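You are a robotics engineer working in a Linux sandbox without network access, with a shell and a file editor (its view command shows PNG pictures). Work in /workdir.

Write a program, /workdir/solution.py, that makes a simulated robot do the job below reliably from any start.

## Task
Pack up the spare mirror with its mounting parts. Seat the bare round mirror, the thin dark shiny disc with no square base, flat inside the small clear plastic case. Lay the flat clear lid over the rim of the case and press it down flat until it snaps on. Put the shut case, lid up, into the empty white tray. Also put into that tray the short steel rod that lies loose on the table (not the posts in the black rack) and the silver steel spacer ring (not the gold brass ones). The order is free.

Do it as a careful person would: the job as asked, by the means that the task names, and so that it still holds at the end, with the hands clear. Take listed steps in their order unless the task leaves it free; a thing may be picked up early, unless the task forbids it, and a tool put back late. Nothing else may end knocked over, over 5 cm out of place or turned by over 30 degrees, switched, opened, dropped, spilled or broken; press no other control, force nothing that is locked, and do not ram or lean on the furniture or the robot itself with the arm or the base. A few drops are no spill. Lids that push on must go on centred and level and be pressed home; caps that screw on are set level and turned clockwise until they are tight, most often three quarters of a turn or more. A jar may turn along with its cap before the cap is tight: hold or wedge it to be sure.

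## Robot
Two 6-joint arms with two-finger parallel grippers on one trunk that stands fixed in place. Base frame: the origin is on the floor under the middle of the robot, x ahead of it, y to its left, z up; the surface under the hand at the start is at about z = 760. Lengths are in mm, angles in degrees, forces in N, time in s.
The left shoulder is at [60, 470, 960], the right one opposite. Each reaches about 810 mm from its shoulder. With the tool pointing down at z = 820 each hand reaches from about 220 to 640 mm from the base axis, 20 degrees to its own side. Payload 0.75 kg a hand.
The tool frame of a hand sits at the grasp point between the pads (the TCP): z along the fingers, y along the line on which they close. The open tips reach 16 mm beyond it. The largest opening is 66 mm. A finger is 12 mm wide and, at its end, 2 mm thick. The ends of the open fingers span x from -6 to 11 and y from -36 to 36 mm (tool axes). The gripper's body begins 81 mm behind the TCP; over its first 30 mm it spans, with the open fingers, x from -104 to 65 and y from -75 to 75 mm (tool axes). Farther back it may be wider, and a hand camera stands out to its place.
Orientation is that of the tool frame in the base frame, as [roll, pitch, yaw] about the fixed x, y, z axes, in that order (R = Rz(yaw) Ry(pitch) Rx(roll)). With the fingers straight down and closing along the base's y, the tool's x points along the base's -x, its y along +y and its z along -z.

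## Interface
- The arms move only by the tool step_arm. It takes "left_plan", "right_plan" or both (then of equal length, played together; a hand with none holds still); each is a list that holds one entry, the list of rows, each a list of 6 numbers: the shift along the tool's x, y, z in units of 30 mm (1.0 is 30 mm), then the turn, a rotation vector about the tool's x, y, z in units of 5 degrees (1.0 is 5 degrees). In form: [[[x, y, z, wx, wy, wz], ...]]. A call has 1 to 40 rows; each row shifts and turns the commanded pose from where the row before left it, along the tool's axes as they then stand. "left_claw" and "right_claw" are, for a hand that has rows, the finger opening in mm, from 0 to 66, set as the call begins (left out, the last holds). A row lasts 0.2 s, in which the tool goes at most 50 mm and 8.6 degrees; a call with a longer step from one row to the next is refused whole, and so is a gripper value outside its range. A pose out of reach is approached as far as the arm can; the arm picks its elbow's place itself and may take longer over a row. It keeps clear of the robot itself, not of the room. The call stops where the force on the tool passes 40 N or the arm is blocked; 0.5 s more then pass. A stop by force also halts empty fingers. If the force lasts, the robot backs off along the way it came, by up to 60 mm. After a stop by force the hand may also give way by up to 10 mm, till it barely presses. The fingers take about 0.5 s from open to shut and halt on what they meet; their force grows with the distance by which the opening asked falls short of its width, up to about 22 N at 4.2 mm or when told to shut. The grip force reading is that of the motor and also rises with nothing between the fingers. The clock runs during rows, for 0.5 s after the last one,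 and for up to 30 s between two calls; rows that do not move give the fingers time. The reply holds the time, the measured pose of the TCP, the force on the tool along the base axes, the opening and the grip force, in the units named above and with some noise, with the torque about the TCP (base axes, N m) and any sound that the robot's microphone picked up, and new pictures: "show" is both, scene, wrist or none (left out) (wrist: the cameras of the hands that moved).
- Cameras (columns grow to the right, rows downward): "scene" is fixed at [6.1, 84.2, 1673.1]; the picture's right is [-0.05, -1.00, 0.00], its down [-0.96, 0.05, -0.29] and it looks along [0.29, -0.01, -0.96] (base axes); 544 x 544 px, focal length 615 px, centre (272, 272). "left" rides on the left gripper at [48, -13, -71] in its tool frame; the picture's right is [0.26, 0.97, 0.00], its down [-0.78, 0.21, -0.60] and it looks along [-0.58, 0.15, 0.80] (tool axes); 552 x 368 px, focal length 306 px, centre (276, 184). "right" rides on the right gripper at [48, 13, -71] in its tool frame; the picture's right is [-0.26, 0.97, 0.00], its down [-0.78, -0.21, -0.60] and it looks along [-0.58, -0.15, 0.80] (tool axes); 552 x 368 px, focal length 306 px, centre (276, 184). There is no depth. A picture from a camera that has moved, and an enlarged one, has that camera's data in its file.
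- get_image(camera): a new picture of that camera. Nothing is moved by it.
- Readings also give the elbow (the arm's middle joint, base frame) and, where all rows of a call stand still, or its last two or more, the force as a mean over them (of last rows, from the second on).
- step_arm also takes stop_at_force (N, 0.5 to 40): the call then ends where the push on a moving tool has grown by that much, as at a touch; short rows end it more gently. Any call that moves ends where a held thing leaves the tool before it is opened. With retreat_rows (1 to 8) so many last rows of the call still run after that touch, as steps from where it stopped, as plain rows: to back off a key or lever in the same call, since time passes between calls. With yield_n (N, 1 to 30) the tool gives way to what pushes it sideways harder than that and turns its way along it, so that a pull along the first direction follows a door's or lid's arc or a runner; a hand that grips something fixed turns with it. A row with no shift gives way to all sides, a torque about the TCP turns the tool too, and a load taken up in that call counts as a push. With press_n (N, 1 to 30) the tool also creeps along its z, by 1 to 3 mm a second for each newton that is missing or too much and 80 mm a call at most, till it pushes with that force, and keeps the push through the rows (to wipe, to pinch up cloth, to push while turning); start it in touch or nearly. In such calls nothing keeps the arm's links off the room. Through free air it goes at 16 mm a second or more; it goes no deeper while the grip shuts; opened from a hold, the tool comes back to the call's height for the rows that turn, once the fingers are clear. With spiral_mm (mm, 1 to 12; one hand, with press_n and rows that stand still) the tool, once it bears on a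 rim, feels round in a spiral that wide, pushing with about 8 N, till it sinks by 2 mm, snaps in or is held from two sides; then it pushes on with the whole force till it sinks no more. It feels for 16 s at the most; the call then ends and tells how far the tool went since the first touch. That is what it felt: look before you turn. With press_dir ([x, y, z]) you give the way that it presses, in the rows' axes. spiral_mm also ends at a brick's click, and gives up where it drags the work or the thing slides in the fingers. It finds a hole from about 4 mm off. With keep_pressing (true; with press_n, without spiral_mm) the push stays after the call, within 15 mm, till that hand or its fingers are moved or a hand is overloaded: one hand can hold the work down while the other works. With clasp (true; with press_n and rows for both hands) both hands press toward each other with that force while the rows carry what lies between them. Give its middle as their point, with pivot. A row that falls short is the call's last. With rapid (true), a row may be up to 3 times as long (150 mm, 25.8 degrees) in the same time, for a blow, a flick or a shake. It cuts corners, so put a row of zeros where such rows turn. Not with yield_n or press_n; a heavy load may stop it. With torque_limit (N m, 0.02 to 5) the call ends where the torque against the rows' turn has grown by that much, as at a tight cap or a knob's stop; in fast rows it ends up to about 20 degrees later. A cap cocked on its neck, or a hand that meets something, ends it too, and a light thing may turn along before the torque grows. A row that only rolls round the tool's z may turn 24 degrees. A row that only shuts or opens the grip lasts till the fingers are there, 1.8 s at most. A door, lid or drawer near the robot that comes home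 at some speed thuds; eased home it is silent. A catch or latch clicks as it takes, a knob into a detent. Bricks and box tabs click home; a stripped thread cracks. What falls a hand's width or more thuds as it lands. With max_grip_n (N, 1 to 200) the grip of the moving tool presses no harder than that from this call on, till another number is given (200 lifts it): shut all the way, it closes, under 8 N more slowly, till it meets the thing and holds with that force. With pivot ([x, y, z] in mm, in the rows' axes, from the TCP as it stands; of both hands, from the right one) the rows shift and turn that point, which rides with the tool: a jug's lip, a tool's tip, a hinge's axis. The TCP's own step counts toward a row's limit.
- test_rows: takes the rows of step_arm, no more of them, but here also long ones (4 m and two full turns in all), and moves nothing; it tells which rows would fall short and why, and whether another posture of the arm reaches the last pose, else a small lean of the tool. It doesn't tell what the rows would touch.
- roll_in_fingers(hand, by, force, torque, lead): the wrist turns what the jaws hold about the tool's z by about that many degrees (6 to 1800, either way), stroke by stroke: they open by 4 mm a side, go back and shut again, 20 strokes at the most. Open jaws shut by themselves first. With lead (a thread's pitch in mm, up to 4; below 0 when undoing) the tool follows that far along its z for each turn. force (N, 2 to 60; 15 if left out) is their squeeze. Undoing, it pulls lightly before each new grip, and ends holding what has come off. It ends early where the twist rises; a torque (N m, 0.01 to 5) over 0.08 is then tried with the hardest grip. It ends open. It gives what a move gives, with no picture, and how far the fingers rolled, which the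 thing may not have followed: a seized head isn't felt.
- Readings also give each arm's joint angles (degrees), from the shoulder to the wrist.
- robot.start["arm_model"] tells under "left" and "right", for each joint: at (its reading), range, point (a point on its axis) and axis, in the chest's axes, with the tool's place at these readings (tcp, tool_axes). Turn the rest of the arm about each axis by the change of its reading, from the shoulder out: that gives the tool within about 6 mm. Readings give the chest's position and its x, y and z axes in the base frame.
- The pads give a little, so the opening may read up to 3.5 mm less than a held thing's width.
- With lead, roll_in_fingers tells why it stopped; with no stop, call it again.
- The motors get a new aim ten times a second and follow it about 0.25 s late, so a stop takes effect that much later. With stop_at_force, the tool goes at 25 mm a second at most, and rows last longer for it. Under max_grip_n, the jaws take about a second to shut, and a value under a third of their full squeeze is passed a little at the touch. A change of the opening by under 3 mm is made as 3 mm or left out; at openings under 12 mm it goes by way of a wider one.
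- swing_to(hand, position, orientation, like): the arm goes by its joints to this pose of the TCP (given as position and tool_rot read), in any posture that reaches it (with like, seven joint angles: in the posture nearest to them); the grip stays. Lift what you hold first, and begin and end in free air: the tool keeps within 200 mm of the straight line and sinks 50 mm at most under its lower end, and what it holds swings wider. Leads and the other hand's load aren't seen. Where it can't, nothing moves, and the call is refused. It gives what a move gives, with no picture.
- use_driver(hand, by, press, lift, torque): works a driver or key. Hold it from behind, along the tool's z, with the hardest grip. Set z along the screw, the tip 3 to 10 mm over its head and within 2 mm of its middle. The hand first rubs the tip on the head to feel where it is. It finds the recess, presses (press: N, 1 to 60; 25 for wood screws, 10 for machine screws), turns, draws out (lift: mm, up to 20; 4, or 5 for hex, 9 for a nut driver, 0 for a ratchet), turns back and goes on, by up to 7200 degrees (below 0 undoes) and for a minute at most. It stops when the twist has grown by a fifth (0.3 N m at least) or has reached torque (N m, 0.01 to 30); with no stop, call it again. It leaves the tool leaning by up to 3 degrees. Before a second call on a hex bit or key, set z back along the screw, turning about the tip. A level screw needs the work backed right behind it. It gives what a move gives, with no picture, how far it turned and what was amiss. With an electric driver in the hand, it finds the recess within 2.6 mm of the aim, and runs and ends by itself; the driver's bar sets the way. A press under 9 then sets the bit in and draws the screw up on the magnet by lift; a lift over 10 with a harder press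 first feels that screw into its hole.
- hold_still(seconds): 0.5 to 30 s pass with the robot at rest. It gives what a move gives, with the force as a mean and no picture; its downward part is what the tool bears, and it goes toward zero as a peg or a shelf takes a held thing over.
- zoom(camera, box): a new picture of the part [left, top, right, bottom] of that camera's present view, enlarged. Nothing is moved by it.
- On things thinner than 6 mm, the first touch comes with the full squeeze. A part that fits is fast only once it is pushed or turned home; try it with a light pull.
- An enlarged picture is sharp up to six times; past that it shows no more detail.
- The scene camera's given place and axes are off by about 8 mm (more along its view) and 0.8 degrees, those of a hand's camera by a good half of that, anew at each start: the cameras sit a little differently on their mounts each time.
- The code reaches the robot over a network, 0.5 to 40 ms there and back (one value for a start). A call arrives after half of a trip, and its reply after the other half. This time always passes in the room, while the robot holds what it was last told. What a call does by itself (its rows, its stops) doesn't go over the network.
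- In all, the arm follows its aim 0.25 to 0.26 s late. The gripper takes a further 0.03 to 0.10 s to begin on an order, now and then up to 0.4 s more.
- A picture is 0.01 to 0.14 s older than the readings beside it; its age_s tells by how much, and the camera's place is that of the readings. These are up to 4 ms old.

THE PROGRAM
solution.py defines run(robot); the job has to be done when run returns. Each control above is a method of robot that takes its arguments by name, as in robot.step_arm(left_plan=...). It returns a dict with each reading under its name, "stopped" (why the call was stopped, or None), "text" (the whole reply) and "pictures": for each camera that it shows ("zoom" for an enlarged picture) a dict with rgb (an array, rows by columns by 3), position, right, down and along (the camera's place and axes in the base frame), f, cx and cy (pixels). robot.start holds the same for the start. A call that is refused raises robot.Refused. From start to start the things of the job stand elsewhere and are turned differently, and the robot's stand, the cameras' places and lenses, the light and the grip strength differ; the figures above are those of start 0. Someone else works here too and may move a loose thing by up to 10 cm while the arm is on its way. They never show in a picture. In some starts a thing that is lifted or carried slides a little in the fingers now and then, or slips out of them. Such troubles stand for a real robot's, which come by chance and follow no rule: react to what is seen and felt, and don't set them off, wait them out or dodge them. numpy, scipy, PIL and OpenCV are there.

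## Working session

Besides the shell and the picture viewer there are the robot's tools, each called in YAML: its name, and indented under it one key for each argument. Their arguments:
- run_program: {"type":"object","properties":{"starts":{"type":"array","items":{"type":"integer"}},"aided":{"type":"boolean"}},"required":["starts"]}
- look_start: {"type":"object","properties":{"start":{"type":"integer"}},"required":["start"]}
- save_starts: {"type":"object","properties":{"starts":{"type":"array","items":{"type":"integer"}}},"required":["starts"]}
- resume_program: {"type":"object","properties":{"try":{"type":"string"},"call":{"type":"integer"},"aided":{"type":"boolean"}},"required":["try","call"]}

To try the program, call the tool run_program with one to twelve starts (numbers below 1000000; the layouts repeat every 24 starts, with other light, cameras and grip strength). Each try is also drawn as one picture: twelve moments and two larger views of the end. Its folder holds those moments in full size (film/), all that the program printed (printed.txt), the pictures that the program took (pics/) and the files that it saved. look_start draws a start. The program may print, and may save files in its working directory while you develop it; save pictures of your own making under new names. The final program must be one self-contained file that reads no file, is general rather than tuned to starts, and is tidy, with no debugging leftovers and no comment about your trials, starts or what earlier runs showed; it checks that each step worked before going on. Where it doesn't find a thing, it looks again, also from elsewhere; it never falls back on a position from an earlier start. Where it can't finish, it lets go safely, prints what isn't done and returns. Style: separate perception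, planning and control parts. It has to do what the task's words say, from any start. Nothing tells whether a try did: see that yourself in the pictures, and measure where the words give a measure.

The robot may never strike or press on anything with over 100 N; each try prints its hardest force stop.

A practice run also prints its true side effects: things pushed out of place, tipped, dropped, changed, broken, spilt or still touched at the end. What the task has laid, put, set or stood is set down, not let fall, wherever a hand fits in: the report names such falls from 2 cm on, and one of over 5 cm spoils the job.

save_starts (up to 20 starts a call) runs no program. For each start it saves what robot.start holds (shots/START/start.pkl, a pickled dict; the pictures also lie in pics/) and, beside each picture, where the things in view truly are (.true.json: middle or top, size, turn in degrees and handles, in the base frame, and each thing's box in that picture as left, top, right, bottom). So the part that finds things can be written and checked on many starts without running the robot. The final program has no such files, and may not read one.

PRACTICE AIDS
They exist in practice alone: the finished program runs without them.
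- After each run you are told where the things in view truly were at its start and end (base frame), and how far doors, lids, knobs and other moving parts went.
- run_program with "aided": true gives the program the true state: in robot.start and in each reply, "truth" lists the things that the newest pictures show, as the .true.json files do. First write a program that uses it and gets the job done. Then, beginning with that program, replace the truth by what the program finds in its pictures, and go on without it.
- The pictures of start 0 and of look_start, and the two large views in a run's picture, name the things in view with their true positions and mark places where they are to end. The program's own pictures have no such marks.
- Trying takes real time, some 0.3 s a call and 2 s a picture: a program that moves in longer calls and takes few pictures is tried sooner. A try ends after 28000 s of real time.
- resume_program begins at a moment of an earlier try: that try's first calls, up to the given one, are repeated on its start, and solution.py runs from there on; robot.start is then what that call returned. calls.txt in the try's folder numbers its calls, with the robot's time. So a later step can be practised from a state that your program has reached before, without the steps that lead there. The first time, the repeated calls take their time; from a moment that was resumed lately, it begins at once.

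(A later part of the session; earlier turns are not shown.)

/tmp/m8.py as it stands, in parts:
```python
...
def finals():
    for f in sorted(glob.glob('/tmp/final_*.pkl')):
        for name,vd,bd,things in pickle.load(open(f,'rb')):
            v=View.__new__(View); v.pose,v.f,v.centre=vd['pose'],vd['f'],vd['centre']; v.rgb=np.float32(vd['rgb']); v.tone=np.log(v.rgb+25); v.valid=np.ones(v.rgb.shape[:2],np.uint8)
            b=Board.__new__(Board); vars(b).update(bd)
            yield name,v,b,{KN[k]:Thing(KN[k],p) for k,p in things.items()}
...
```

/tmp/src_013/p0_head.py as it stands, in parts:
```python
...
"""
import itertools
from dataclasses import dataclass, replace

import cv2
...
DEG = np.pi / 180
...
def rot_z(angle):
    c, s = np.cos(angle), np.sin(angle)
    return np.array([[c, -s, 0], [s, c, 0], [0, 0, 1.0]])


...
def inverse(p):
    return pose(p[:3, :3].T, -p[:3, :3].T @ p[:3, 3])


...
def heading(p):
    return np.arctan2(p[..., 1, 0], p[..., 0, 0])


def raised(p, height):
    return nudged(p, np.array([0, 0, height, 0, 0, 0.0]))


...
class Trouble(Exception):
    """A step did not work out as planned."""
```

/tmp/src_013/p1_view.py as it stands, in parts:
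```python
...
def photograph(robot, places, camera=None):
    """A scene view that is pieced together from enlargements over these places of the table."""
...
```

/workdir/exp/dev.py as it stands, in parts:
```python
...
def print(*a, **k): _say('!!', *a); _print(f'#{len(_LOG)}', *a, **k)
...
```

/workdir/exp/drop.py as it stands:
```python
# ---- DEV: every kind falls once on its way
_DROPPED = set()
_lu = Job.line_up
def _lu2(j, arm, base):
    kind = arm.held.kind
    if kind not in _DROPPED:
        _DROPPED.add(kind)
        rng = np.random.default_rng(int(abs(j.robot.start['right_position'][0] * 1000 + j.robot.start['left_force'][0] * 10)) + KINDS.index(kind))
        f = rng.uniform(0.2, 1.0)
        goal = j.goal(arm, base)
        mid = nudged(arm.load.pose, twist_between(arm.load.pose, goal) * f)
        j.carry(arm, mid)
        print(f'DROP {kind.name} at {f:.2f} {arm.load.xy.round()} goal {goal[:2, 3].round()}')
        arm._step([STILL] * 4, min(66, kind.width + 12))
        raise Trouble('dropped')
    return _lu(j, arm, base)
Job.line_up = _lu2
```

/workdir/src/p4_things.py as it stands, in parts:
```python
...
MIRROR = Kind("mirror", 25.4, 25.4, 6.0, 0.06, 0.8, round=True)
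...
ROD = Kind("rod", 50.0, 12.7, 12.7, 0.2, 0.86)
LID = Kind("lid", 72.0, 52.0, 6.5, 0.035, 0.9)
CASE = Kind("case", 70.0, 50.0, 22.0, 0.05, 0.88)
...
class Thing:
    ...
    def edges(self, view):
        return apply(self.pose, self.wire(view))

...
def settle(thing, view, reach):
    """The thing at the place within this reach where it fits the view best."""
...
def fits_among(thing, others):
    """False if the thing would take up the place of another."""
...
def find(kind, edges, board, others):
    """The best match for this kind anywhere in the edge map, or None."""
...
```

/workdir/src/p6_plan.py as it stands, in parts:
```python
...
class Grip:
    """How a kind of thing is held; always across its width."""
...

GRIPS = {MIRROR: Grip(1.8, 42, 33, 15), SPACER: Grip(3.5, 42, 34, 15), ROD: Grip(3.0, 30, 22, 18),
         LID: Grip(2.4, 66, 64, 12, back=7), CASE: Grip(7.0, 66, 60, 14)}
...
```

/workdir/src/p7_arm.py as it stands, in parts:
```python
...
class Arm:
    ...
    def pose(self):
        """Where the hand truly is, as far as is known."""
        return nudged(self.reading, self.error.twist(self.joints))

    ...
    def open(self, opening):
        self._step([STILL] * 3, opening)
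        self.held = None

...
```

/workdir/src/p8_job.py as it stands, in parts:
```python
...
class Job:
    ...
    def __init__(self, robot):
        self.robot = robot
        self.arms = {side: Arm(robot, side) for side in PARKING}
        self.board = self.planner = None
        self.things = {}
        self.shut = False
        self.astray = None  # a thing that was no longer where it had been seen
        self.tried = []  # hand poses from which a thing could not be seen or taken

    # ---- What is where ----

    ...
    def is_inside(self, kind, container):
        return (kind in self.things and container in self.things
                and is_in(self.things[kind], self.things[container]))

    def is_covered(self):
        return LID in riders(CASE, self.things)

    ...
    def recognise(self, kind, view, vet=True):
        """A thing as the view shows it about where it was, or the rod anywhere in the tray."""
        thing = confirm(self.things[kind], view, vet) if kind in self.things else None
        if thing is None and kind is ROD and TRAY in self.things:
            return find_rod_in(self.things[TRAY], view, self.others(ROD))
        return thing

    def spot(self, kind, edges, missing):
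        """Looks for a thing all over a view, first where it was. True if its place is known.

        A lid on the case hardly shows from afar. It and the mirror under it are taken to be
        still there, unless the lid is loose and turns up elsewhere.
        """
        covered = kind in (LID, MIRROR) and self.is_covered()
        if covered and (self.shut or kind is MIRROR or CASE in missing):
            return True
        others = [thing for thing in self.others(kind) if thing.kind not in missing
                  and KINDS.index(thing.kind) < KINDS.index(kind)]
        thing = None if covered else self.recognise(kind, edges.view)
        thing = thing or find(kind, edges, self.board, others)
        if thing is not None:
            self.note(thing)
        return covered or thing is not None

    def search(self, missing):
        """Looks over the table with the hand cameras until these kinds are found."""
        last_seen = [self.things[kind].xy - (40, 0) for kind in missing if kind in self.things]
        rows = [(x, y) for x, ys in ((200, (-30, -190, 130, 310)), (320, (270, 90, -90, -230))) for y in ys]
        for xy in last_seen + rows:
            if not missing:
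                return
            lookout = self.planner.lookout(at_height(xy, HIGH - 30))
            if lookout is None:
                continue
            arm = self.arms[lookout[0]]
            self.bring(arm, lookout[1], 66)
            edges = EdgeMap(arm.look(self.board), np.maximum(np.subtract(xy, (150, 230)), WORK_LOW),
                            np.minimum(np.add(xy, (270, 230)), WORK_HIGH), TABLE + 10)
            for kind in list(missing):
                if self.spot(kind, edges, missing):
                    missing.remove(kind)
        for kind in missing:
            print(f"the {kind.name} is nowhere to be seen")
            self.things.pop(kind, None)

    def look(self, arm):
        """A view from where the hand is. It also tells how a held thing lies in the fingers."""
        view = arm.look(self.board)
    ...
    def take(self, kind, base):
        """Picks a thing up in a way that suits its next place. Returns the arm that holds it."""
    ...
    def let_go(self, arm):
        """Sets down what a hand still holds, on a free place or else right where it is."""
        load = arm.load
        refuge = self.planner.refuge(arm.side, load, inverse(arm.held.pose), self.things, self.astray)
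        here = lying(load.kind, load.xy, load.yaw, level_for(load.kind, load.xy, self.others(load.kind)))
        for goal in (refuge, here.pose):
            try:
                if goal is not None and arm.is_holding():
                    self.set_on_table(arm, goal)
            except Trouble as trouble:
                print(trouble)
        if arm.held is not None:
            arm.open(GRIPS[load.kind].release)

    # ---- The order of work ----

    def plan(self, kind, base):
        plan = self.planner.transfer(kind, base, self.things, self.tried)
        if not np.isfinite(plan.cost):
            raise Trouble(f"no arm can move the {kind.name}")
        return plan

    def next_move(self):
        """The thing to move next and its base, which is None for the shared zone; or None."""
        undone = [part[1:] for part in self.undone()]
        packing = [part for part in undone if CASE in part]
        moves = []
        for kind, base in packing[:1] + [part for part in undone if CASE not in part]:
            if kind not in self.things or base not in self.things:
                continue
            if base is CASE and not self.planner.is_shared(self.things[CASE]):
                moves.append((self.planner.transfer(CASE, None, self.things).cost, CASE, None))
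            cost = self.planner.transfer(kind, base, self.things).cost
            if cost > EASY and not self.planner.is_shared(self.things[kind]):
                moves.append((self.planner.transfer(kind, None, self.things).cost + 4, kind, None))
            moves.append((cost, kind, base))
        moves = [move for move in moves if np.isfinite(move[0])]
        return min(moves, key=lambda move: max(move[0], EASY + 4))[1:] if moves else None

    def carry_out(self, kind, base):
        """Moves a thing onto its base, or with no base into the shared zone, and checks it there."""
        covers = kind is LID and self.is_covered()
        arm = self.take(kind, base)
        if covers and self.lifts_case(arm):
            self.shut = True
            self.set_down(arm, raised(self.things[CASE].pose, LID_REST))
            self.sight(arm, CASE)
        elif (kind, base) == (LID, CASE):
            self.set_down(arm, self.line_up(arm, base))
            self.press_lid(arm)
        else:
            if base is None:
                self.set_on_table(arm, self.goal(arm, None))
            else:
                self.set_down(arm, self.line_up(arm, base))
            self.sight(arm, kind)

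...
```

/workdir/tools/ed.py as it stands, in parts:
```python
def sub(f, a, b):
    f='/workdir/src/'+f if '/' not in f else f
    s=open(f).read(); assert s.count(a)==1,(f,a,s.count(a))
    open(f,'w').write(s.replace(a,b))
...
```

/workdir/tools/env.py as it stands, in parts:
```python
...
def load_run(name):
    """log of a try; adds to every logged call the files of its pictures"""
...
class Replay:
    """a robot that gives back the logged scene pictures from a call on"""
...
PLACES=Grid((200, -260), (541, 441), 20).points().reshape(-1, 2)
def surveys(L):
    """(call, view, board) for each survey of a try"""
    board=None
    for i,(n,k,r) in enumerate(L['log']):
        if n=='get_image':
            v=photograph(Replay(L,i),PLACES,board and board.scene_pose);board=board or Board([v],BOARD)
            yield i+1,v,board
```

```bash
cd /workdir; cat src/p3_edges.py src/p5_hand.py; cat tools/env.py tools/see.py; cat /tmp/m11.py /tmp/m8.py; ls runs; du -sh runs
```

```text
# --------------------------------------------------------------------------------------
# Perception: fitting wire models to edges
# --------------------------------------------------------------------------------------
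# A wire is an array of short 3D strokes, shaped (n, 2, 3), along the edges of a thing.

def strokes(corners, spacing):
    """A wire along a polyline."""
    corners = np.asarray(corners, float)
    along = np.r_[0, np.cumsum(np.linalg.norm(np.diff(corners, axis=0), axis=1))]
    count = max(1, int(round(along[-1] / spacing)))
    at = (np.arange(count)[:, None] + [0.4, 0.6]) * along[-1] / count
    return np.stack([np.interp(at, along, corners[:, k]) for k in range(3)], -1)


def edge_profiles(view, wire, reach):
    """Crisp-edge strength across each stroke, with the strokes' pixels and normals."""
    ends = view.project(wire)
    middle, tangent = ends.mean(1), ends[:, 1] - ends[:, 0]
    tangent /= np.linalg.norm(tangent, axis=1, keepdims=True) + 1e-9
    normal = tangent[:, ::-1] * (1, -1)
    offsets = np.arange(-reach - 4, reach + 4.1, 0.5)
    pixels = middle[:, None] + offsets[:, None] * normal[:, None]
    tone = np.mean([cv2.remap(view.tone, (pixels + k * tangent[:, None]).astype(np.float32), None,
                              cv2.INTER_LINEAR, borderMode=cv2.BORDER_REPLICATE)
                    for k in (-2, -1, 0, 1, 2)], 0)
    fine, coarse = (ndimage.gaussian_filter1d(tone, s, axis=1, order=1) for s in (1.2, 4.0))
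    strength = np.linalg.norm(fine, axis=2) - np.linalg.norm(coarse, axis=2)
    shown = view.shows(pixels)
    return middle, normal, offsets, np.maximum(2 * strength, 0) * shown, shown[:, len(offsets) // 2]


def fit_wire(view, wire_of, doubt, slack):
    """Moves a wire model onto the edges, which lie within about `slack` mm of it.

    `wire_of(values)` builds the wire; the values start at zero and may be off by `doubt`.
    """
    values = np.zeros(len(doubt))
    for widths in ((1.0, 0.8, 0.6, 0.45), (0.35, 0.25, 0.15, 0.0, 0.0)):
        base, wire = values, wire_of(values)
        span = min(slack * float(view.pixels_per_mm(wire.mean((0, 1)))), 20)
        middle, normal, offsets, strength, shown = edge_profiles(
            view, wire, np.ceil(2 * span * widths[0]))
        jac = np.column_stack([
            ((view.project(wire_of(base + d)).mean(1) - middle) * normal).sum(1) / d.sum()
            for d in np.diag(doubt * 1e-3)])[shown]
        peaks = strength >= ndimage.maximum_filter1d(strength, 3, axis=1)
        power = (ndimage.maximum_filter1d(peaks, 3, axis=1) * strength ** 2
                 / (0.2 * ndimage.maximum_filter1d(strength, 5, axis=1) ** 1.5 + 0.015 ** 2))[shown]
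        for width in widths:
            sigma = max(width * span, 0.9)
            pull = power * np.exp(-0.5 * ((offsets - (jac @ (values - base))[:, None]) / sigma) ** 2)
            total = pull.sum(1) + 1e-9
            weight = total / (total + 0.7) / sigma ** 2
            values = base + np.linalg.solve(
                np.diag(doubt ** -2) + jac.T @ (jac * weight[:, None]),
                jac.T @ (weight * (pull @ offsets) / total) - base / doubt ** 2)
    return values


def scan_wire(view, wire_of, limits, contrast):
    """The values, tried all over a grid within these limits, that put a wire best on the edges."""
    wire = wire_of(np.zeros(len(limits)))
    pixels = view.project(wire).mean(1)
    moves = np.array([view.project(wire_of(d)).mean(1) - pixels for d in np.diag(limits)])
    sizes = np.linalg.norm(moves, axis=2)[:, view.shows(pixels)].max(1, initial=0)
    _, normal, offsets, strength, shown = edge_profiles(view, wire, np.ceil(sizes.sum()))
    counts = 2 * np.minimum(np.ceil(sizes / 1.3), 14).astype(int) + 1
    grid = np.array(list(itertools.product(*(np.linspace(-1, 1, n) * (n > 1) for n in counts))), np.float32)
    hits = ndimage.maximum_filter1d(strength / (strength + contrast), 3, axis=1)[shown]
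    index = 2 * (grid @ np.float32((moves * normal).sum(2)[:, shown]) - offsets[0])
    score = hits[np.arange(len(hits)), np.clip(np.rint(index).astype(int), 0, len(offsets) - 1)].sum(1)
    return limits * grid[np.argmax(score - 0.02 * len(hits) * (grid ** 2).sum(1))]


def wire_support(view, wire, contrast):
    """The share of the visible wire that lies on edges of this contrast, and the visible share."""
    _, _, offsets, strength, shown = edge_profiles(view, wire, 1)
    hits = np.minimum(strength[shown][:, np.abs(offsets) <= 1].max(1) / contrast, 1)
    return hits.sum() / max(len(hits), 12), shown.mean()


def box_wire(length, width, z, corner, spacing=2.0):
    """The four straight sides of a rounded rectangle, running anticlockwise."""
    a, b = length / 2, width / 2
    c, d = a - corner, b - corner
    sides = (((a, -d), (a, d)), ((c, b), (-c, b)), ((-a, d), (-a, -d)), ((-c, -b), (c, -b)))
    return np.concatenate([strokes(at_height(side, z), spacing) for side in sides])


def circle_wire(radius, z, count=40):
    angles = (np.arange(count)[:, None] + [0.4, 0.6]) * 2 * np.pi / count
    return at_height(radius * np.stack([np.cos(angles), np.sin(angles)], -1), z)


def sideways(wire, eye):
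    """Unit vectors across each stroke as the eye sees it; outward on an anticlockwise wire."""
    across = np.cross(wire[:, 1] - wire[:, 0], eye - wire[:, 0])
    return (across / np.linalg.norm(across, axis=1, keepdims=True))[:, None]


def faces(wire, eye):
    """Where the upright wall under an anticlockwise wire faces the eye."""
    return sideways(wire, eye)[:, 0, 2] < 0


# --------------------------------------------------------------------------------------
# Perception: the hands
# --------------------------------------------------------------------------------------
# A hand's frame lies midway between its fingertips. z points up the fingers, y along the
# line on which they close, and the hand camera looks toward +x.

HAND_IN_TOOL = pose(np.diag([-1.0, 1, -1]), (2.8, 0, 17.0))
KNUCKLES = np.array(list(itertools.product((-14, 14), (-50, 50), (72,))), float)
TRUNK_FRONT = 188.0  # down at the table, the robot keeps the knuckles beyond this x


def finger_section(opening, side, height):
    """Corners of a finger at this height over its tip: inner near, inner far, outer far, near."""
    near, far = -4.87 - 0.207 * height, 4.87 + 0.349 * height
    inner = side * (opening / 2 + 0.094 * height)
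    outer = side * (opening / 2 + 2.0 + 0.426 * height)
    return np.array([[near, inner, height], [far, inner, height],
                     [far, outer, height], [near, outer, height]])


def finger_outline(opening, height):
    """The fingers' outline as the hand camera sees it; the dark side is always the same."""
    parts = []
    for side in (-1, 1):
        tip, top = finger_section(opening, side, 0), finger_section(opening, side, height)
        for a, b in ((top[3], tip[3]), (tip[0], tip[1]), (tip[1], top[1])):
            parts.append(strokes([a, b][::-side], 1.0)[1:-1])
    return np.concatenate(parts)


def find_mount(view, mount, opening):
    """The camera's true pose on its hand, from the outline of the open fingers; or None."""
    def sample(image, pixels):
        return cv2.remap(image, pixels.astype(np.float32), None, cv2.INTER_LINEAR,
                         borderMode=cv2.BORDER_REPLICATE)

    def across(wire, camera):
        ends = view.project(wire, camera)
        tangent = ends[:, 1] - ends[:, 0]
        return ends.mean(1), tangent[:, ::-1] * (1, -1) / np.linalg.norm(tangent, axis=1)[:, None]

    grey, wire = view.rgb[..., :2].mean(2), finger_outline(opening, 15)
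    _, normal = across(wire, mount)
    shifts = np.array(list(itertools.product(np.arange(-14.0, 14.1), repeat=3)))
    pixels = view.project(wire.mean(1) - shifts[:, None], mount)
    dark = blur(np.clip(grey, 30, 90), 1)
    contrast = (sample(dark, pixels + 2 * normal) - sample(dark, pixels - 2 * normal)).mean(1)
    twist, prior = np.r_[shifts[contrast.argmax()], 0, 0, 0], np.r_[[4.0] * 3, [0.3 * DEG] * 3]
    offsets = np.arange(-5, 5.1, 0.25)
    for height in (15, 30, 30):
        wire = finger_outline(opening, height)
        middle, normal = across(wire, nudged(mount, twist))
        profiles = sample(grey, middle[:, None] + offsets[:, None] * normal[:, None])
        slopes = ndimage.gaussian_filter1d(profiles, 2.5, axis=1, order=1)
        miss = offsets[slopes.argmax(1)]
        good = (slopes.max(1) > 2.5) & (np.abs(miss) < 4.6) & view.shows(middle, 6)

        def residuals(x):
            moved = view.project(wire.mean(1), nudged(mount, x)) - middle
            return np.r_[(((moved * normal).sum(1) - miss) / np.hypot(0.5, miss))[good], x / prior]

        twist, _ = gauss_newton(residuals, twist, TWIST_STEPS, 2)
    return nudged(mount, twist) if np.mean(good & (np.abs(miss) < 1.1)) > 0.55 else None


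def mask_fingers(view, mount, opening):
    """Marks the part of a hand view that the fingers hide."""
    hidden = np.zeros_like(view.valid)
    for side in (-1, 1):
        finger = np.vstack([finger_section(opening, side, height) for height in (0, 62)])
        knuckle = np.array(list(itertools.product(
            (-18, 20), side * (opening / 2 + np.array([8, 46])), (55, 78))))
        for corners in (finger, knuckle):
            hull = cv2.convexHull(np.rint(view.project(corners, mount)).astype(np.int32))
            cv2.fillConvexPoly(hidden, hull, 1)
    view.valid = 1 - cv2.dilate(hidden, disc(4 * view.f / 306))


class Chain:
    """Kinematics of an arm: between joint readings and the pose that they give the hand."""

    def __init__(self, start, side):
        model = {key: np.array(value) for key, value in start["arm_model"][side].items()}
        chest = pose(np.transpose(start["chest axes"]), start["chest position"])
        self.used = used = np.linalg.norm(model["axis"], axis=1) > 0.5
        self.rest, self.limits = DEG * model["at"][used], DEG * model["range"][used]
        self.points = apply(chest, model["point"][used])
        self.axes = model["axis"][used] @ chest[:3, :3].T
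        self.axes /= np.linalg.norm(self.axes, axis=1, keepdims=True)
        tool = pose(Rotation.from_matrix(model["tool_axes"].T).as_matrix(), model["tcp"])
        self.hand = chest @ tool @ HAND_IN_TOOL
        self.shoulder, self.wrist = self.points[1], apply(inverse(self.hand), self.points[4])

    def forward(self, joints):
        """The hand's pose, and its twist for each joint's turn."""
        moved, axes, points = np.eye(4), [], []
        turns = rot(self.axes * (joints - self.rest)[:, None])
        for axis, point, turn in zip(self.axes, self.points, turns):
            axes.append(moved[:3, :3] @ axis)
            points.append(apply(moved, point))
            moved = moved @ pose(turn, point - turn @ point)
        hand = moved @ self.hand
        return hand, np.hstack([np.cross(axes, hand[:3, 3] - np.array(points)), axes]).T

    def solve(self, hand, near):
        """Joint angles for this pose, or None if it is out of reach."""
        joints = np.array(near, float)
        for _ in range(60):
            now, jac = self.forward(joints)
            step = np.linalg.lstsq(jac, twist_between(now, hand), rcond=None)[0]
            joints += step * min(1, 0.3 / (np.abs(step).max() + 1e-12))
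            if np.abs(step).max() < 1e-5:
                return wrap(joints)
        return None

    def posture(self, hand):
        """Joint angles for this pose in the arm's usual posture, or None."""
        def bearing(p):
            return np.angle((apply(p, self.wrist) - self.shoulder)[:2] @ [1, 1j])

        near = self.rest.copy()
        near[0] += wrap(bearing(hand) - bearing(self.hand)) * self.axes[0, 2]
        rough, jac = self.forward(near)
        near[5] += twist_between(rough, hand)[3:] @ jac[3:, 5]
        return self.solve(hand, near)

    def allows(self, joints):
        margin = 8 * DEG
        return bool(np.all((joints > self.limits[:, 0] + margin) & (joints < self.limits[:, 1] - margin)))


class PoseError:
    """How far a hand truly lies from its reading, learnt from camera fixes.

    A Gaussian process: joint offsets, sag and frame offsets, and a smooth remainder.
    """
    NOISE = np.r_[[0.3] * 3, [0.1 * DEG] * 3]
    REMAINDER = np.r_[[1.2] * 3, [0.3 * DEG] * 3]
    RANGE = DEG * np.array([25, 25, 30, 25, 30, 60])

    def __init__(self, chain):
        self.chain, self.fixes = chain, []
        self.inverse, self.weights = np.zeros((0, 0)), np.zeros(0)

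    def _effects(self, joints):
        hand, jac = self.chain.forward(joints)
        frame = np.eye(6)
        frame[:3, 3:] = np.cross(np.eye(3), hand[:3, 3] - (350, 0, TABLE)).T
        return np.hstack([jac * 2 * DEG, jac * jac[2] / 500 * DEG,
                          frame * np.r_[[7] * 3, [0.4 * DEG] * 3],
                          np.kron(np.eye(2), hand[:3, :3]) * np.r_[[1.5] * 3, [0.5 * DEG] * 3]])

    def _kernel(self, joints, effects):
        blocks = [effects @ other_effects.T + np.diag(self.REMAINDER ** 2)
                  * np.exp(-0.5 * np.sum(((joints - other) / self.RANGE) ** 2))
                  for other, other_effects, _ in self.fixes]
        return np.hstack([np.zeros((6, 0))] + blocks)

    def add(self, joints, true_pose):
        twist = twist_between(self.chain.forward(joints)[0], true_pose)
        self.fixes = self.fixes[-29:] + [(joints, self._effects(joints), twist)]
        age = np.arange(len(self.fixes))[::-1]
        noise = np.outer(1 + np.minimum(age, 2), self.NOISE).ravel()
        kernel = np.vstack([self._kernel(*fix[:2]) for fix in self.fixes])
        self.inverse = np.linalg.inv(kernel + np.diag(noise ** 2))
        self.weights = self.inverse @ np.concatenate([fix[2] for fix in self.fixes])

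    def twist(self, joints):
        return self._kernel(joints, self._effects(joints)) @ self.weights

    def joints_for(self, target):
        """Joint readings at which the hand truly has this pose; None if it is out of reach."""
        joints = self.chain.posture(target)
        for _ in range(3):
            if joints is not None:
                joints = self.chain.solve(nudged(target, -self.twist(joints)), joints)
        return joints if joints is not None and self.chain.allows(joints) else None

    def doubt(self, joints):
        """How far off the corrected position may still be."""
        effects = self._effects(joints)
        kernel = self._kernel(joints, effects)
        spread = effects @ effects.T + np.diag(self.REMAINDER ** 2) - kernel @ self.inverse @ kernel.T
        return float(np.sqrt(np.diag(spread)[:2].max()))
import glob,sys,pickle,json,time
sys.path.insert(0,'/workdir/tools')
from plot import plot
from mont import mont
for _f in sorted(glob.glob('/workdir/src/p*.py')): exec(compile(open(_f).read(),_f,'exec'))
np.set_printoptions(precision=2,suppress=True,linewidth=200)
def bgr(im): return np.ascontiguousarray(np.clip(im,0,255).astype(np.uint8)[...,::-1])
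def dots(im,P,col=(0,255,0),r=1):
    for p in np.reshape(P,(-1,2)):
        if np.all(np.abs(p)<5000): cv2.circle(im,(int(round(p[0]*8)),int(round(p[1]*8))),int(r*8),col,-1,cv2.LINE_AA,3)
    return im
def read_pose(r,h): return pose(Rotation.from_euler('xyz',r[h+'_tool_rot'],degrees=True).as_matrix(),r[h+'_position'])
def crop(v,wire,size=340,pad=1.25,gamma=True,col=(0,255,0)):
    px=v.project(wire).mean(1);c=(px.min(0)+px.max(0))/2;h=max((px.max(0)-px.min(0)).max()/2*pad,10)
    k=size/(2*h);M=np.array([[k,0,size/2-k*c[0]],[0,k,size/2-k*c[1]]])
    im=cv2.warpAffine(v.rgb,M,(size,size),flags=cv2.INTER_CUBIC)
    if gamma:
        lo,hi=np.percentile(im,[1,99.5]);im=(im-lo*.7)/(hi-lo*.7+1)*255
    return dots(bgr(im),px@M[:,:2].T+M[:,2],col,r=1)
NAMES={'round mirror':'MIRROR','clear optics case':'CASE','optics case lid':'LID','steel post':'ROD','steel spacer':'SPACER','drying tray':'TRAY'}
def truths(lst):
    out={}
    for e in lst:
        if 'centre' in e and e['name'] in NAMES:
            k=globals()[NAMES[e['name']]];out[k]=lying(k,e['centre'][:2],(e['yaw']+(90 if k is ROD else 0))*DEG,e['foot_top_z'][0])
    return out
def layout(n):
    out={}
    for m in (n%24,n%24+24):
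        for c in('scene','left','right'):
            try: out.update(truths(json.load(open(f'/workdir/shots/{m}/pics/000_{c}.true.json'))['things']))
            except OSError: pass
    return out
KN={k.name:k for k in KINDS}
def load_run(name):
    """log of a try; adds to every logged call the files of its pictures"""
    d=glob.glob(f'/workdir/runs/{name}*')[0];L=pickle.load(open(d+'/log.pkl','rb'))
    files=sorted((f for f in glob.glob(d+'/pics/*.png') if not f.split('/')[-1].startswith('000')),key=lambda f:(int(f.split('/')[-1].split('_')[0]),f));it=iter(files)
    for n,k,r in L['log']:
        for c,p in r['pictures'].items():
            p['file']=next(it);assert p['file'].endswith(c+'.png'),(p['file'],c)
    L['dir']=d
    return L
def get_view(L,e):
    p=L['log'][e['call']-1][2]['pictures'][e['side']]
    v=View({**p,'rgb':cv2.imread(p['file'])[...,::-1]});v.pose=e['pose'];mask_fingers(v,e['mount'],e['opening']);return v
def true_things(r):
    return {NAMES[e['name']]:e for e in (r.get('truth') or []) if e['name'] in NAMES and 'centre' in e}
def frame_of(L):
    """2D rigid map board frame -> base frame, from things at rest that were seen"""
    A,B=[],[]
    for e in L['views']:
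        if e.get('ok') and e['kind'] not in('tray',):
            k=KN[e['kind']];t=true_things(L['log'][e['call']-1][2]).get([n for n in NAMES.values() if globals()[n] is k][0])
            if t: A.append(e['thing'][:2,3]);B.append(t['centre'][:2])
    A,B=np.array(A)@[1,1j],np.array(B)@[1,1j];w=np.ones(len(A))
    for _ in range(5):
        a,b=np.average(A,weights=w),np.average(B,weights=w);s=(w*(B-b)*np.conj(A-a)).sum()/(w*abs(A-a)**2).sum();w=1/(0.5+abs((A-a)*s+b-B)**2)
    return (lambda p:(p[0]+1j*p[1]-a)*s+b),s
def kname(k): return [n for n in NAMES.values() if globals()[n] is k][0]
class Replay:
    """a robot that gives back the logged scene pictures from a call on"""
    def __init__(s,L,i): s.L,s.i=L,i
    def _next(s,**k):
        r=s.L['log'][s.i][2];s.i+=1
        return {'pictures':{c:{**p,'rgb':cv2.imread(p['file'])[...,::-1]} for c,p in r['pictures'].items()}}
    get_image=zoom=_next
PLACES=Grid((200, -260), (541, 441), 20).points().reshape(-1, 2)
def surveys(L):
    """(call, view, board) for each survey of a try"""
    board=None
    for i,(n,k,r) in enumerate(L['log']):
        if n=='get_image':
            v=photograph(Replay(L,i),PLACES,board and board.scene_pose);board=board or Board([v],BOARD)
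            yield i+1,v,board
"""see.py run call... : overlays of the looks at these calls"""
exec(open('/workdir/tools/env.py').read())
L=load_run(sys.argv[1]);calls=[int(x) for x in sys.argv[2:]];ims=[];k=1.4 if len(calls)>1 else 2.6
for e in L['views']:
    if e['call'] in calls:
        v=get_view(L,e);im=bgr(cv2.resize(v.rgb,None,fx=k,fy=k,interpolation=cv2.INTER_CUBIC))
        def draw(t,col): dots(im,(v.project(apply(t.pose,t.wire(v))).mean(1)+.5)*k-.5,col,1.1)
        if 'kind' in e: draw(Thing(KN[e['kind']],e['thing']),(0,255,0) if e['ok'] else (0,0,255))
        if e.get('load'): draw(Thing(KN[e['load'][0]],e['load'][1]),(255,0,255))
        cv2.putText(im,f"#{e['call']} {e.get('kind')}",(5,18),0,0.6,(0,255,255),2);ims.append(im)
mont(ims,min(2,len(ims)),'/workdir/v/a.png')
__name__='x'
exec(open('/tmp/m8.py').read())
import os
def test(v,case):
    lid=Thing(LID,raised(case.pose,LID_REST)); s=settle(lid,v,6); r=refine(lid,v,slacks=(1.0,))
    e=r.edges(v); ribs=wire_support(v,e[-36:],0.07)[0]; out=wire_support(v,e[:-36],0.035)[0]
    return f"settle {s.support:.2f} d{np.linalg.norm(s.xy-case.xy):.1f} refine {r.support:.2f} ribs {ribs:.2f} outline {out:.2f}"
for name,v,b,things in finals():
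    L=load_run(name)
    c=[i for i,(n,k,r) in enumerate(L['log']) if n=='get_image'][0]
    v0=photograph(Replay(L,c),PLACES,b.scene_pose); c0=Thing(CASE,[e for e in L['spots'] if e['kind']=='case' and e['ok']][0]['thing'])
    print(name[2:],'OPEN',test(v0,c0),'| SHUT',test(v,things[CASE]) if CASE in things else '')
exec(open('/workdir/tools/env.py').read())
def finals():
    for f in sorted(glob.glob('/tmp/final_*.pkl')):
        for name,vd,bd,things in pickle.load(open(f,'rb')):
            v=View.__new__(View); v.pose,v.f,v.centre=vd['pose'],vd['f'],vd['centre']; v.rgb=np.float32(vd['rgb']); v.tone=np.log(v.rgb+25); v.valid=np.ones(v.rgb.shape[:2],np.uint8)
            b=Board.__new__(Board); vars(b).update(bd)
            yield name,v,b,{KN[k]:Thing(KN[k],p) for k,p in things.items()}
if __name__=='__main__':
  ims=[]
  for name,v,b,things in finals():
    edges=EdgeMap(v,WORK_LOW,WORK_HIGH,TABLE+10); row=name
    for kind in (CASE,ROD,SPACER):
        if kind not in things or things[kind].foot<TABLE+2: continue
        others=[t for k,t in things.items() if KINDS.index(k)<KINDS.index(kind)]
        t=find(kind,edges,b,others)
        rank=[i for i,g in enumerate(edges.search(kind)) if np.linalg.norm(g.xy-things[kind].xy)<6]
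        s=settle(things[kind],v,3)
        row+=f" | {kind.name} {'--' if t is None else round(np.linalg.norm(t.xy-things[kind].xy),1)} rank{rank[:1]} s{s.support:.2f} low{wire_support(v,s.edges(v),0.06)[0]:.2f}"
    print(row)
    ims.append(crop(v,things[TRAY].edges(v),size=260,pad=1.05,gamma=False,col=(0,0,0)))
  mont(ims,6,'/workdir/v/a.png')
016_start10
016_start11
016_start12
016_start4
016_start8
016_start9
019_start13
019_start14
019_start15
019_start16
019_start17
019_start18
019_start19
019_start9
020_start20
020_start21
020_start22
020_start23
020_start24
020_start25
020_start26
020_start27
020_start28
020_start29
021_start19
021_start20
021_start22
021_start26
022_start26
022_start30
023_start31
023_start32
023_start33
023_start34
023_start35
023_start36
1.4G	runs
```

```bash
cd /workdir; cat tools/drops.py; cat tools/ed.py; python3 tools/drops.py 023 lid; cat runs/023_start31/printed.txt | head -20; cat runs/023_start32/printed.txt | head; cat runs/023_start34/printed.txt | head
```

```text
"""drops.py RUNPREFIX kinds: the scene after each made drop"""
exec(open('/workdir/tools/env.py').read())
import os,re
ims=[]
for d in sorted(glob.glob(f'/workdir/runs/{sys.argv[1]}*')):
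    L=load_run(os.path.basename(d)); tr=open(d+'/trace.txt').read()
    calls=[i for i,(n,k,r) in enumerate(L['log']) if n=='get_image']
    v=photograph(Replay(L,calls[0]),PLACES);board=Board([v],BOARD); M,s=frame_of(L)
    for m in re.finditer(r'#(\d+) !! DROP (\w+)[a-z ]* at [\d.]+ \[ *(-?\d+)\. +(-?\d+)\.\]',tr):
        if m[2] not in sys.argv[2:]: continue
        c=[i for i in calls if i>int(m[1])][0]; v=photograph(Replay(L,c),PLACES,board.scene_pose)
        k=[k for k in KINDS if k.name.startswith(m[2])][0]; t=true_things(L['log'][c][2]).get(kname(k))
        print(os.path.basename(d),m[2],t and (t['centre'],t['yaw'],t['tilt']))
        im=crop(v,apply(lying(TRAY,(int(m[3]),int(m[4])),0).pose,box_wire(170,170,0,1,200)),size=380,pad=1,gamma=False)
        cv2.putText(im,f"{os.path.basename(d)[9:]} {m[2]}",(5,18),0,0.6,(0,255,255),2);ims.append(im)
mont(ims,4,'/workdir/v/a.png')
def sub(f, a, b):
    f='/workdir/src/'+f if '/' not in f else f
    s=open(f).read(); assert s.count(a)==1,(f,a,s.count(a))
    open(f,'w').write(s.replace(a,b))
def between(f, a, b, new):
    """replace from the start of a up to the start of b (b=None: the end)"""
    f='/workdir/src/'+f if '/' not in f else f
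    s=open(f).read(); assert s.count(a)==1,(f,a,s.count(a)); i=s.index(a); j=len(s) if b is None else s.index(b,i+1)
    open(f,'w').write(s[:i]+new+s[j:])
023_start31 lid None
023_start32 lid None
023_start33 lid None
023_start34 lid None
023_start35 lid None
023_start36 lid None
#38 DROP mirror at 0.35 [295. -79.] goal [319.  -1.]
#39 dropped
#85 DROP lid at 0.65 [324. -68.] goal [319.  -1.]
#86 dropped
#116 the lid is not where it was
#149 the lid is nowhere to be seen
#162 DROP spacer ring at 0.38 [305.  69.] goal [376. 207.]
#163 dropped
#249 DROP rod at 0.53 [314. 105.] goal [378. 219.]
#250 dropped
#298 the lid is not where it was
#317 the lid is not where it was
#336 the lid is not where it was
#355 the lid is not where it was
#374 the lid is not where it was
#393 the lid is not where it was
#412 the lid is not where it was
#431 the lid is not where it was
#450 the lid is not where it was
#469 the lid is not where it was
#49 DROP mirror at 0.99 [290.  -2.] goal [290.  -1.]
#50 dropped
#74 DROP lid at 0.60 [321. -52.] goal [290.  -1.]
#75 dropped
#110 the lid is nowhere to be seen
#125 DROP spacer ring at 0.64 [323. 160.] goal [365. 216.]
#126 dropped
#159 the lid is nowhere to be seen
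#201 DROP rod at 0.59 [398. 176.] goal [365. 256.]
#202 dropped
#51 DROP mirror at 0.32 [239. -78.] goal [275.   1.]
#52 dropped
#95 DROP lid at 0.98 [278.  -5.] goal [274.   1.]
#96 dropped
#134 the lid is nowhere to be seen
#147 DROP spacer ring at 0.72 [335. 221.] goal [382. 240.]
#148 dropped
#182 the lid is nowhere to be seen
#217 DROP rod at 0.42 [434. 133.] goal [424. 189.]
#218 dropped
```

View /workdir/v/a.png

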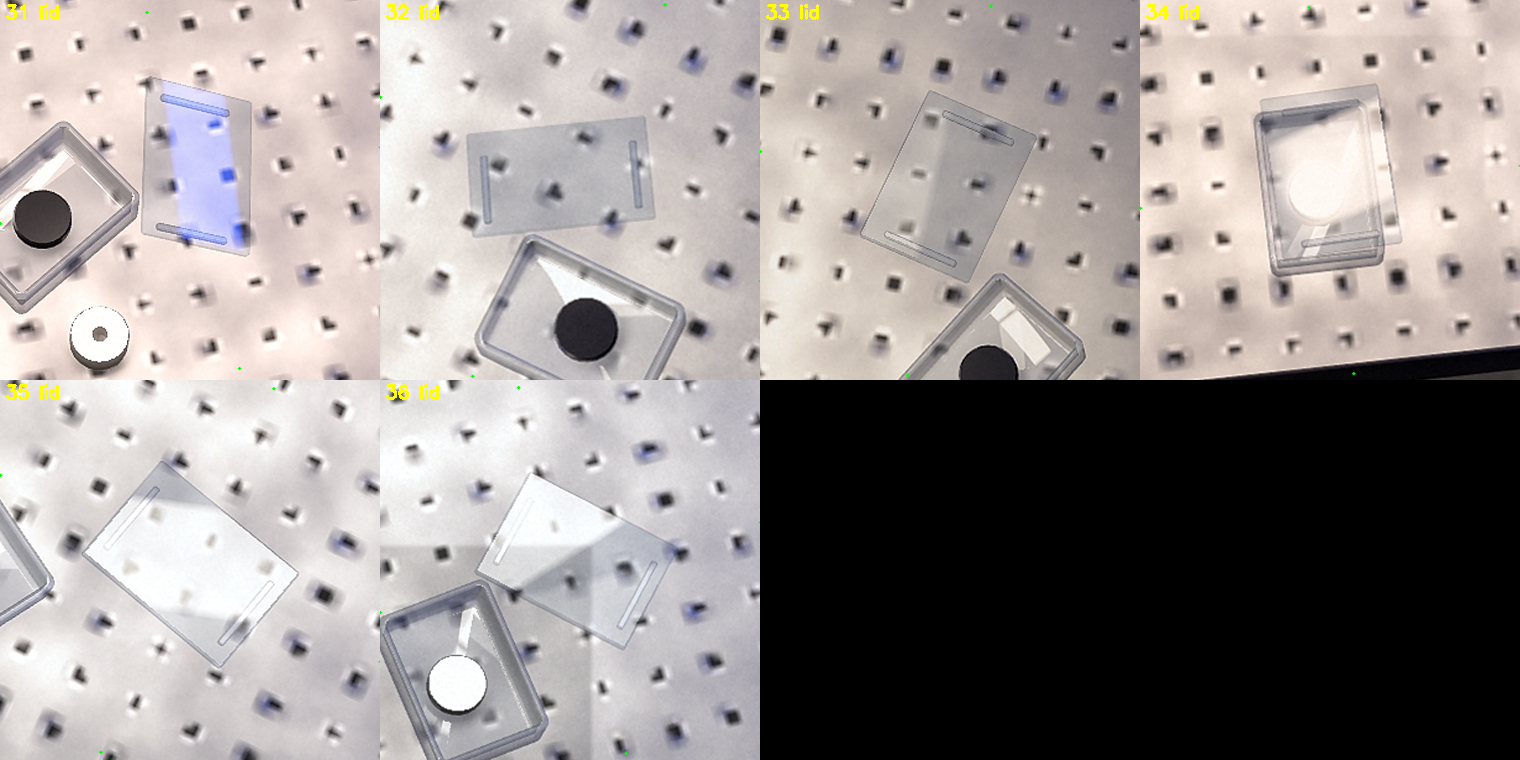

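```bash
cd /workdir; cat > /tmp/m11.py <<'E'
__name__='x'
exec(open('/tmp/m8.py').read())
def on_case(case,v):
    out=[]
    for dx,dy,t in itertools.product((-11,0,11),(-11,0,11),(-9,0,9)):
        out.append(settle(Thing(LID,case.pose@pose(rot_z(t*DEG),(dx,dy,CASE.height-0.8))),v,6))
    s=max(out,key=lambda t:t.support); l=inverse(case.pose)@s.pose
    return f"s{s.support:.2f} at {l[:2,3].round(1)} {heading(l)/DEG:.0f}"
for name,v,b,things in list(finals())[::2]:
    try: L=load_run(name)
    except Exception: continue
    c=[i for i,(n,k,r) in enumerate(L['log']) if n=='get_image'][0]
    v0=photograph(Replay(L,c),PLACES); v0.pose=b.scene_pose; c0=Thing(CASE,[e for e in L['spots'] if e['kind']=='case' and e['ok']][0]['thing'])
    print(name[2:],'OPEN',on_case(c0,v0),'| SHUT',on_case(things[CASE],v) if CASE in things else '')
for name,call in (('023_start31',86),('023_start32',75),('023_start34',96)):
    L=load_run(name)
    for c,v,b in surveys(L):
        if c>call:
            case=Thing(CASE,[e for e in L['spots'] if e['kind']=='case' and e['ok'] and e['call']>call][0]['thing']); t=time.time(); print(name,on_case(case,v),time.time()-t); break
E
python3 /tmp/m11.py
```

```text
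6_start10 OPEN s0.81 at [-1.3  4.7] 0 | SHUT s1.00 at [0.6 0.5] -0
6_start12 OPEN s0.93 at [-5.4  2. ] -0 | SHUT s0.98 at [ 0.4 -6. ] 0
6_start8 OPEN s0.94 at [3.8 3.1] 0 | SHUT s0.98 at [-0.4  5.6] 2
9_start13 OPEN s0.79 at [ 1.1 -1.6] 0 | SHUT s0.95 at [-4.9  3.1] 0
9_start15 OPEN s0.92 at [4.  1.9] -0 | SHUT s0.98 at [-0.4 -5.9] -1
9_start17 OPEN s0.88 at [ 7.  -0.9] 1 | SHUT s0.98 at [ 2.1 -4.5] 4
9_start19 OPEN s0.90 at [ 2.7 -4.7] 1 | SHUT s1.00 at [ 2.  -1.7] 0
0_start21 OPEN s0.86 at [-3.8  4.8] -3 | SHUT s0.97 at [ 5.5 -5.6] 1
0_start23 OPEN s0.85 at [-1.3  3.6] -0 | SHUT s0.98 at [ 0.5 -6.4] -0
0_start25 OPEN s0.76 at [ 4.1 -1.4] -1 | SHUT s0.98 at [2.1 2.4] -1
0_start27 OPEN s0.92 at [1.6 3.2] 0 | SHUT s0.99 at [-0.  -4.3] 0
0_start29 OPEN s0.78 at [1.3 5.1] -3 | SHUT s0.99 at [-0.8  3. ] 0
1_start20 OPEN s0.79 at [4.1 1. ] -0 | SHUT s0.98 at [0.4 5.4] 0
1_start26 OPEN s0.82 at [-1.1  5.6] -3 | SHUT s1.00 at [-0.4  0.2] -0
2_start30 OPEN s0.90 at [1.7 6.5] 0 | SHUT s0.99 at [-0.9  0.5] -1
023_start31 s0.96 at [4.1 4.2] 2 0.6280715465545654
023_start32 s0.88 at [ 2.  -2.2] -0 0.6018595695495605
023_start34 s1.00 at [-3.  5.] 1 0.6204705238342285
```

```bash
cd /workdir; cat > /tmp/e1.py <<'E'
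exec(open('/workdir/tools/ed.py').read())
sub('p0_head.py','import itertools\n','import itertools\nfrom collections import Counter\n')
J='p8_job.py'
sub(J,'''        self.tried = []  # hand poses from which a thing could not be seen or taken
''','''        self.tried = []  # hand poses from which a thing could not be seen or taken
        self.failures = Counter()  # how often moving each kind of thing has gone wrong
''')
sub(J,'''        thing = None if covered else self.recognise(kind, edges.view)
        thing = thing or find(kind, edges, self.board, others)
''','''        thing = None if covered else self.recognise(kind, edges.view)
        if thing is None or not fits_among(thing, others):
            thing = find(kind, edges, self.board, others)
''')
sub(J,'''            self.things.pop(kind, None)
''','''            self.things.pop(kind, None)
        if LID in missing and self.is_inside(MIRROR, CASE):  # it may have fallen onto the case
            self.things[LID] = Thing(LID, raised(self.things[CASE].pose, CASE.height))
''')
sub(J,'''    # ---- The order of work ----
''','''    def free_lid(self):
        """Takes the case elsewhere, so that a lid which leans on it comes to lie flat."""
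        self.astray = self.things[CASE]
        self.let_go(self.take(CASE, None))
        raise Trouble("the lid has to be looked for anew")

    # ---- The order of work ----
''')
sub(J,'''            if kind not in self.things or base not in self.things:
                continue
''','''            if kind not in self.things or base not in self.things or self.failures[kind] > 7:
                continue
''')
sub(J,'''        covers = kind is LID and self.is_covered()
''','''        if kind is LID and self.failures[LID] % 3 == 2:
            self.free_lid()
        covers = kind is LID and self.is_covered()
''')
sub(J,'''                print(trouble)
                move = None
''','''                print(trouble)
                self.failures.update((move or ())[:1])
                move = None
''')
sub('p6_plan.py','SPACER: Grip(3.5, 42, 34, 15), ROD: Grip(3.0, 30, 22, 18)','SPACER: Grip(3.5, 42, 34, 20), ROD: Grip(3.0, 30, 22, 20)')
E
python3 /tmp/e1.py; tools/build.sh exp/dev.py exp/drop.py; sed -n '80,92p' runs/023_start31/calls.txt; sed -n '72,78p' runs/023_start32/calls.txt; head -5 runs/023_start34/calls.txt; rm -rf runs/016_* runs/019_*
```

```text
2024 solution.py
80 125.0 s step_arm
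81 126.1 s step_arm
82 127.7 s step_arm
83 130.0 s step_arm
84 132.1 s step_arm
85 138.0 s step_arm
86 139.6 s step_arm
87 140.8 s step_arm
88 142.9 s step_arm
89 147.9 s step_arm
90 147.9 s get_image
91 147.9 s zoom
92 148.0 s zoom
72 119.5 s step_arm
73 121.9 s step_arm
74 125.8 s step_arm
75 127.3 s step_arm
76 128.6 s step_arm
77 130.7 s step_arm
78 135.9 s step_arm
1 3.8 s step_arm
2 8.5 s step_arm
3 8.5 s get_image
4 8.6 s zoom
5 8.7 s zoom
```

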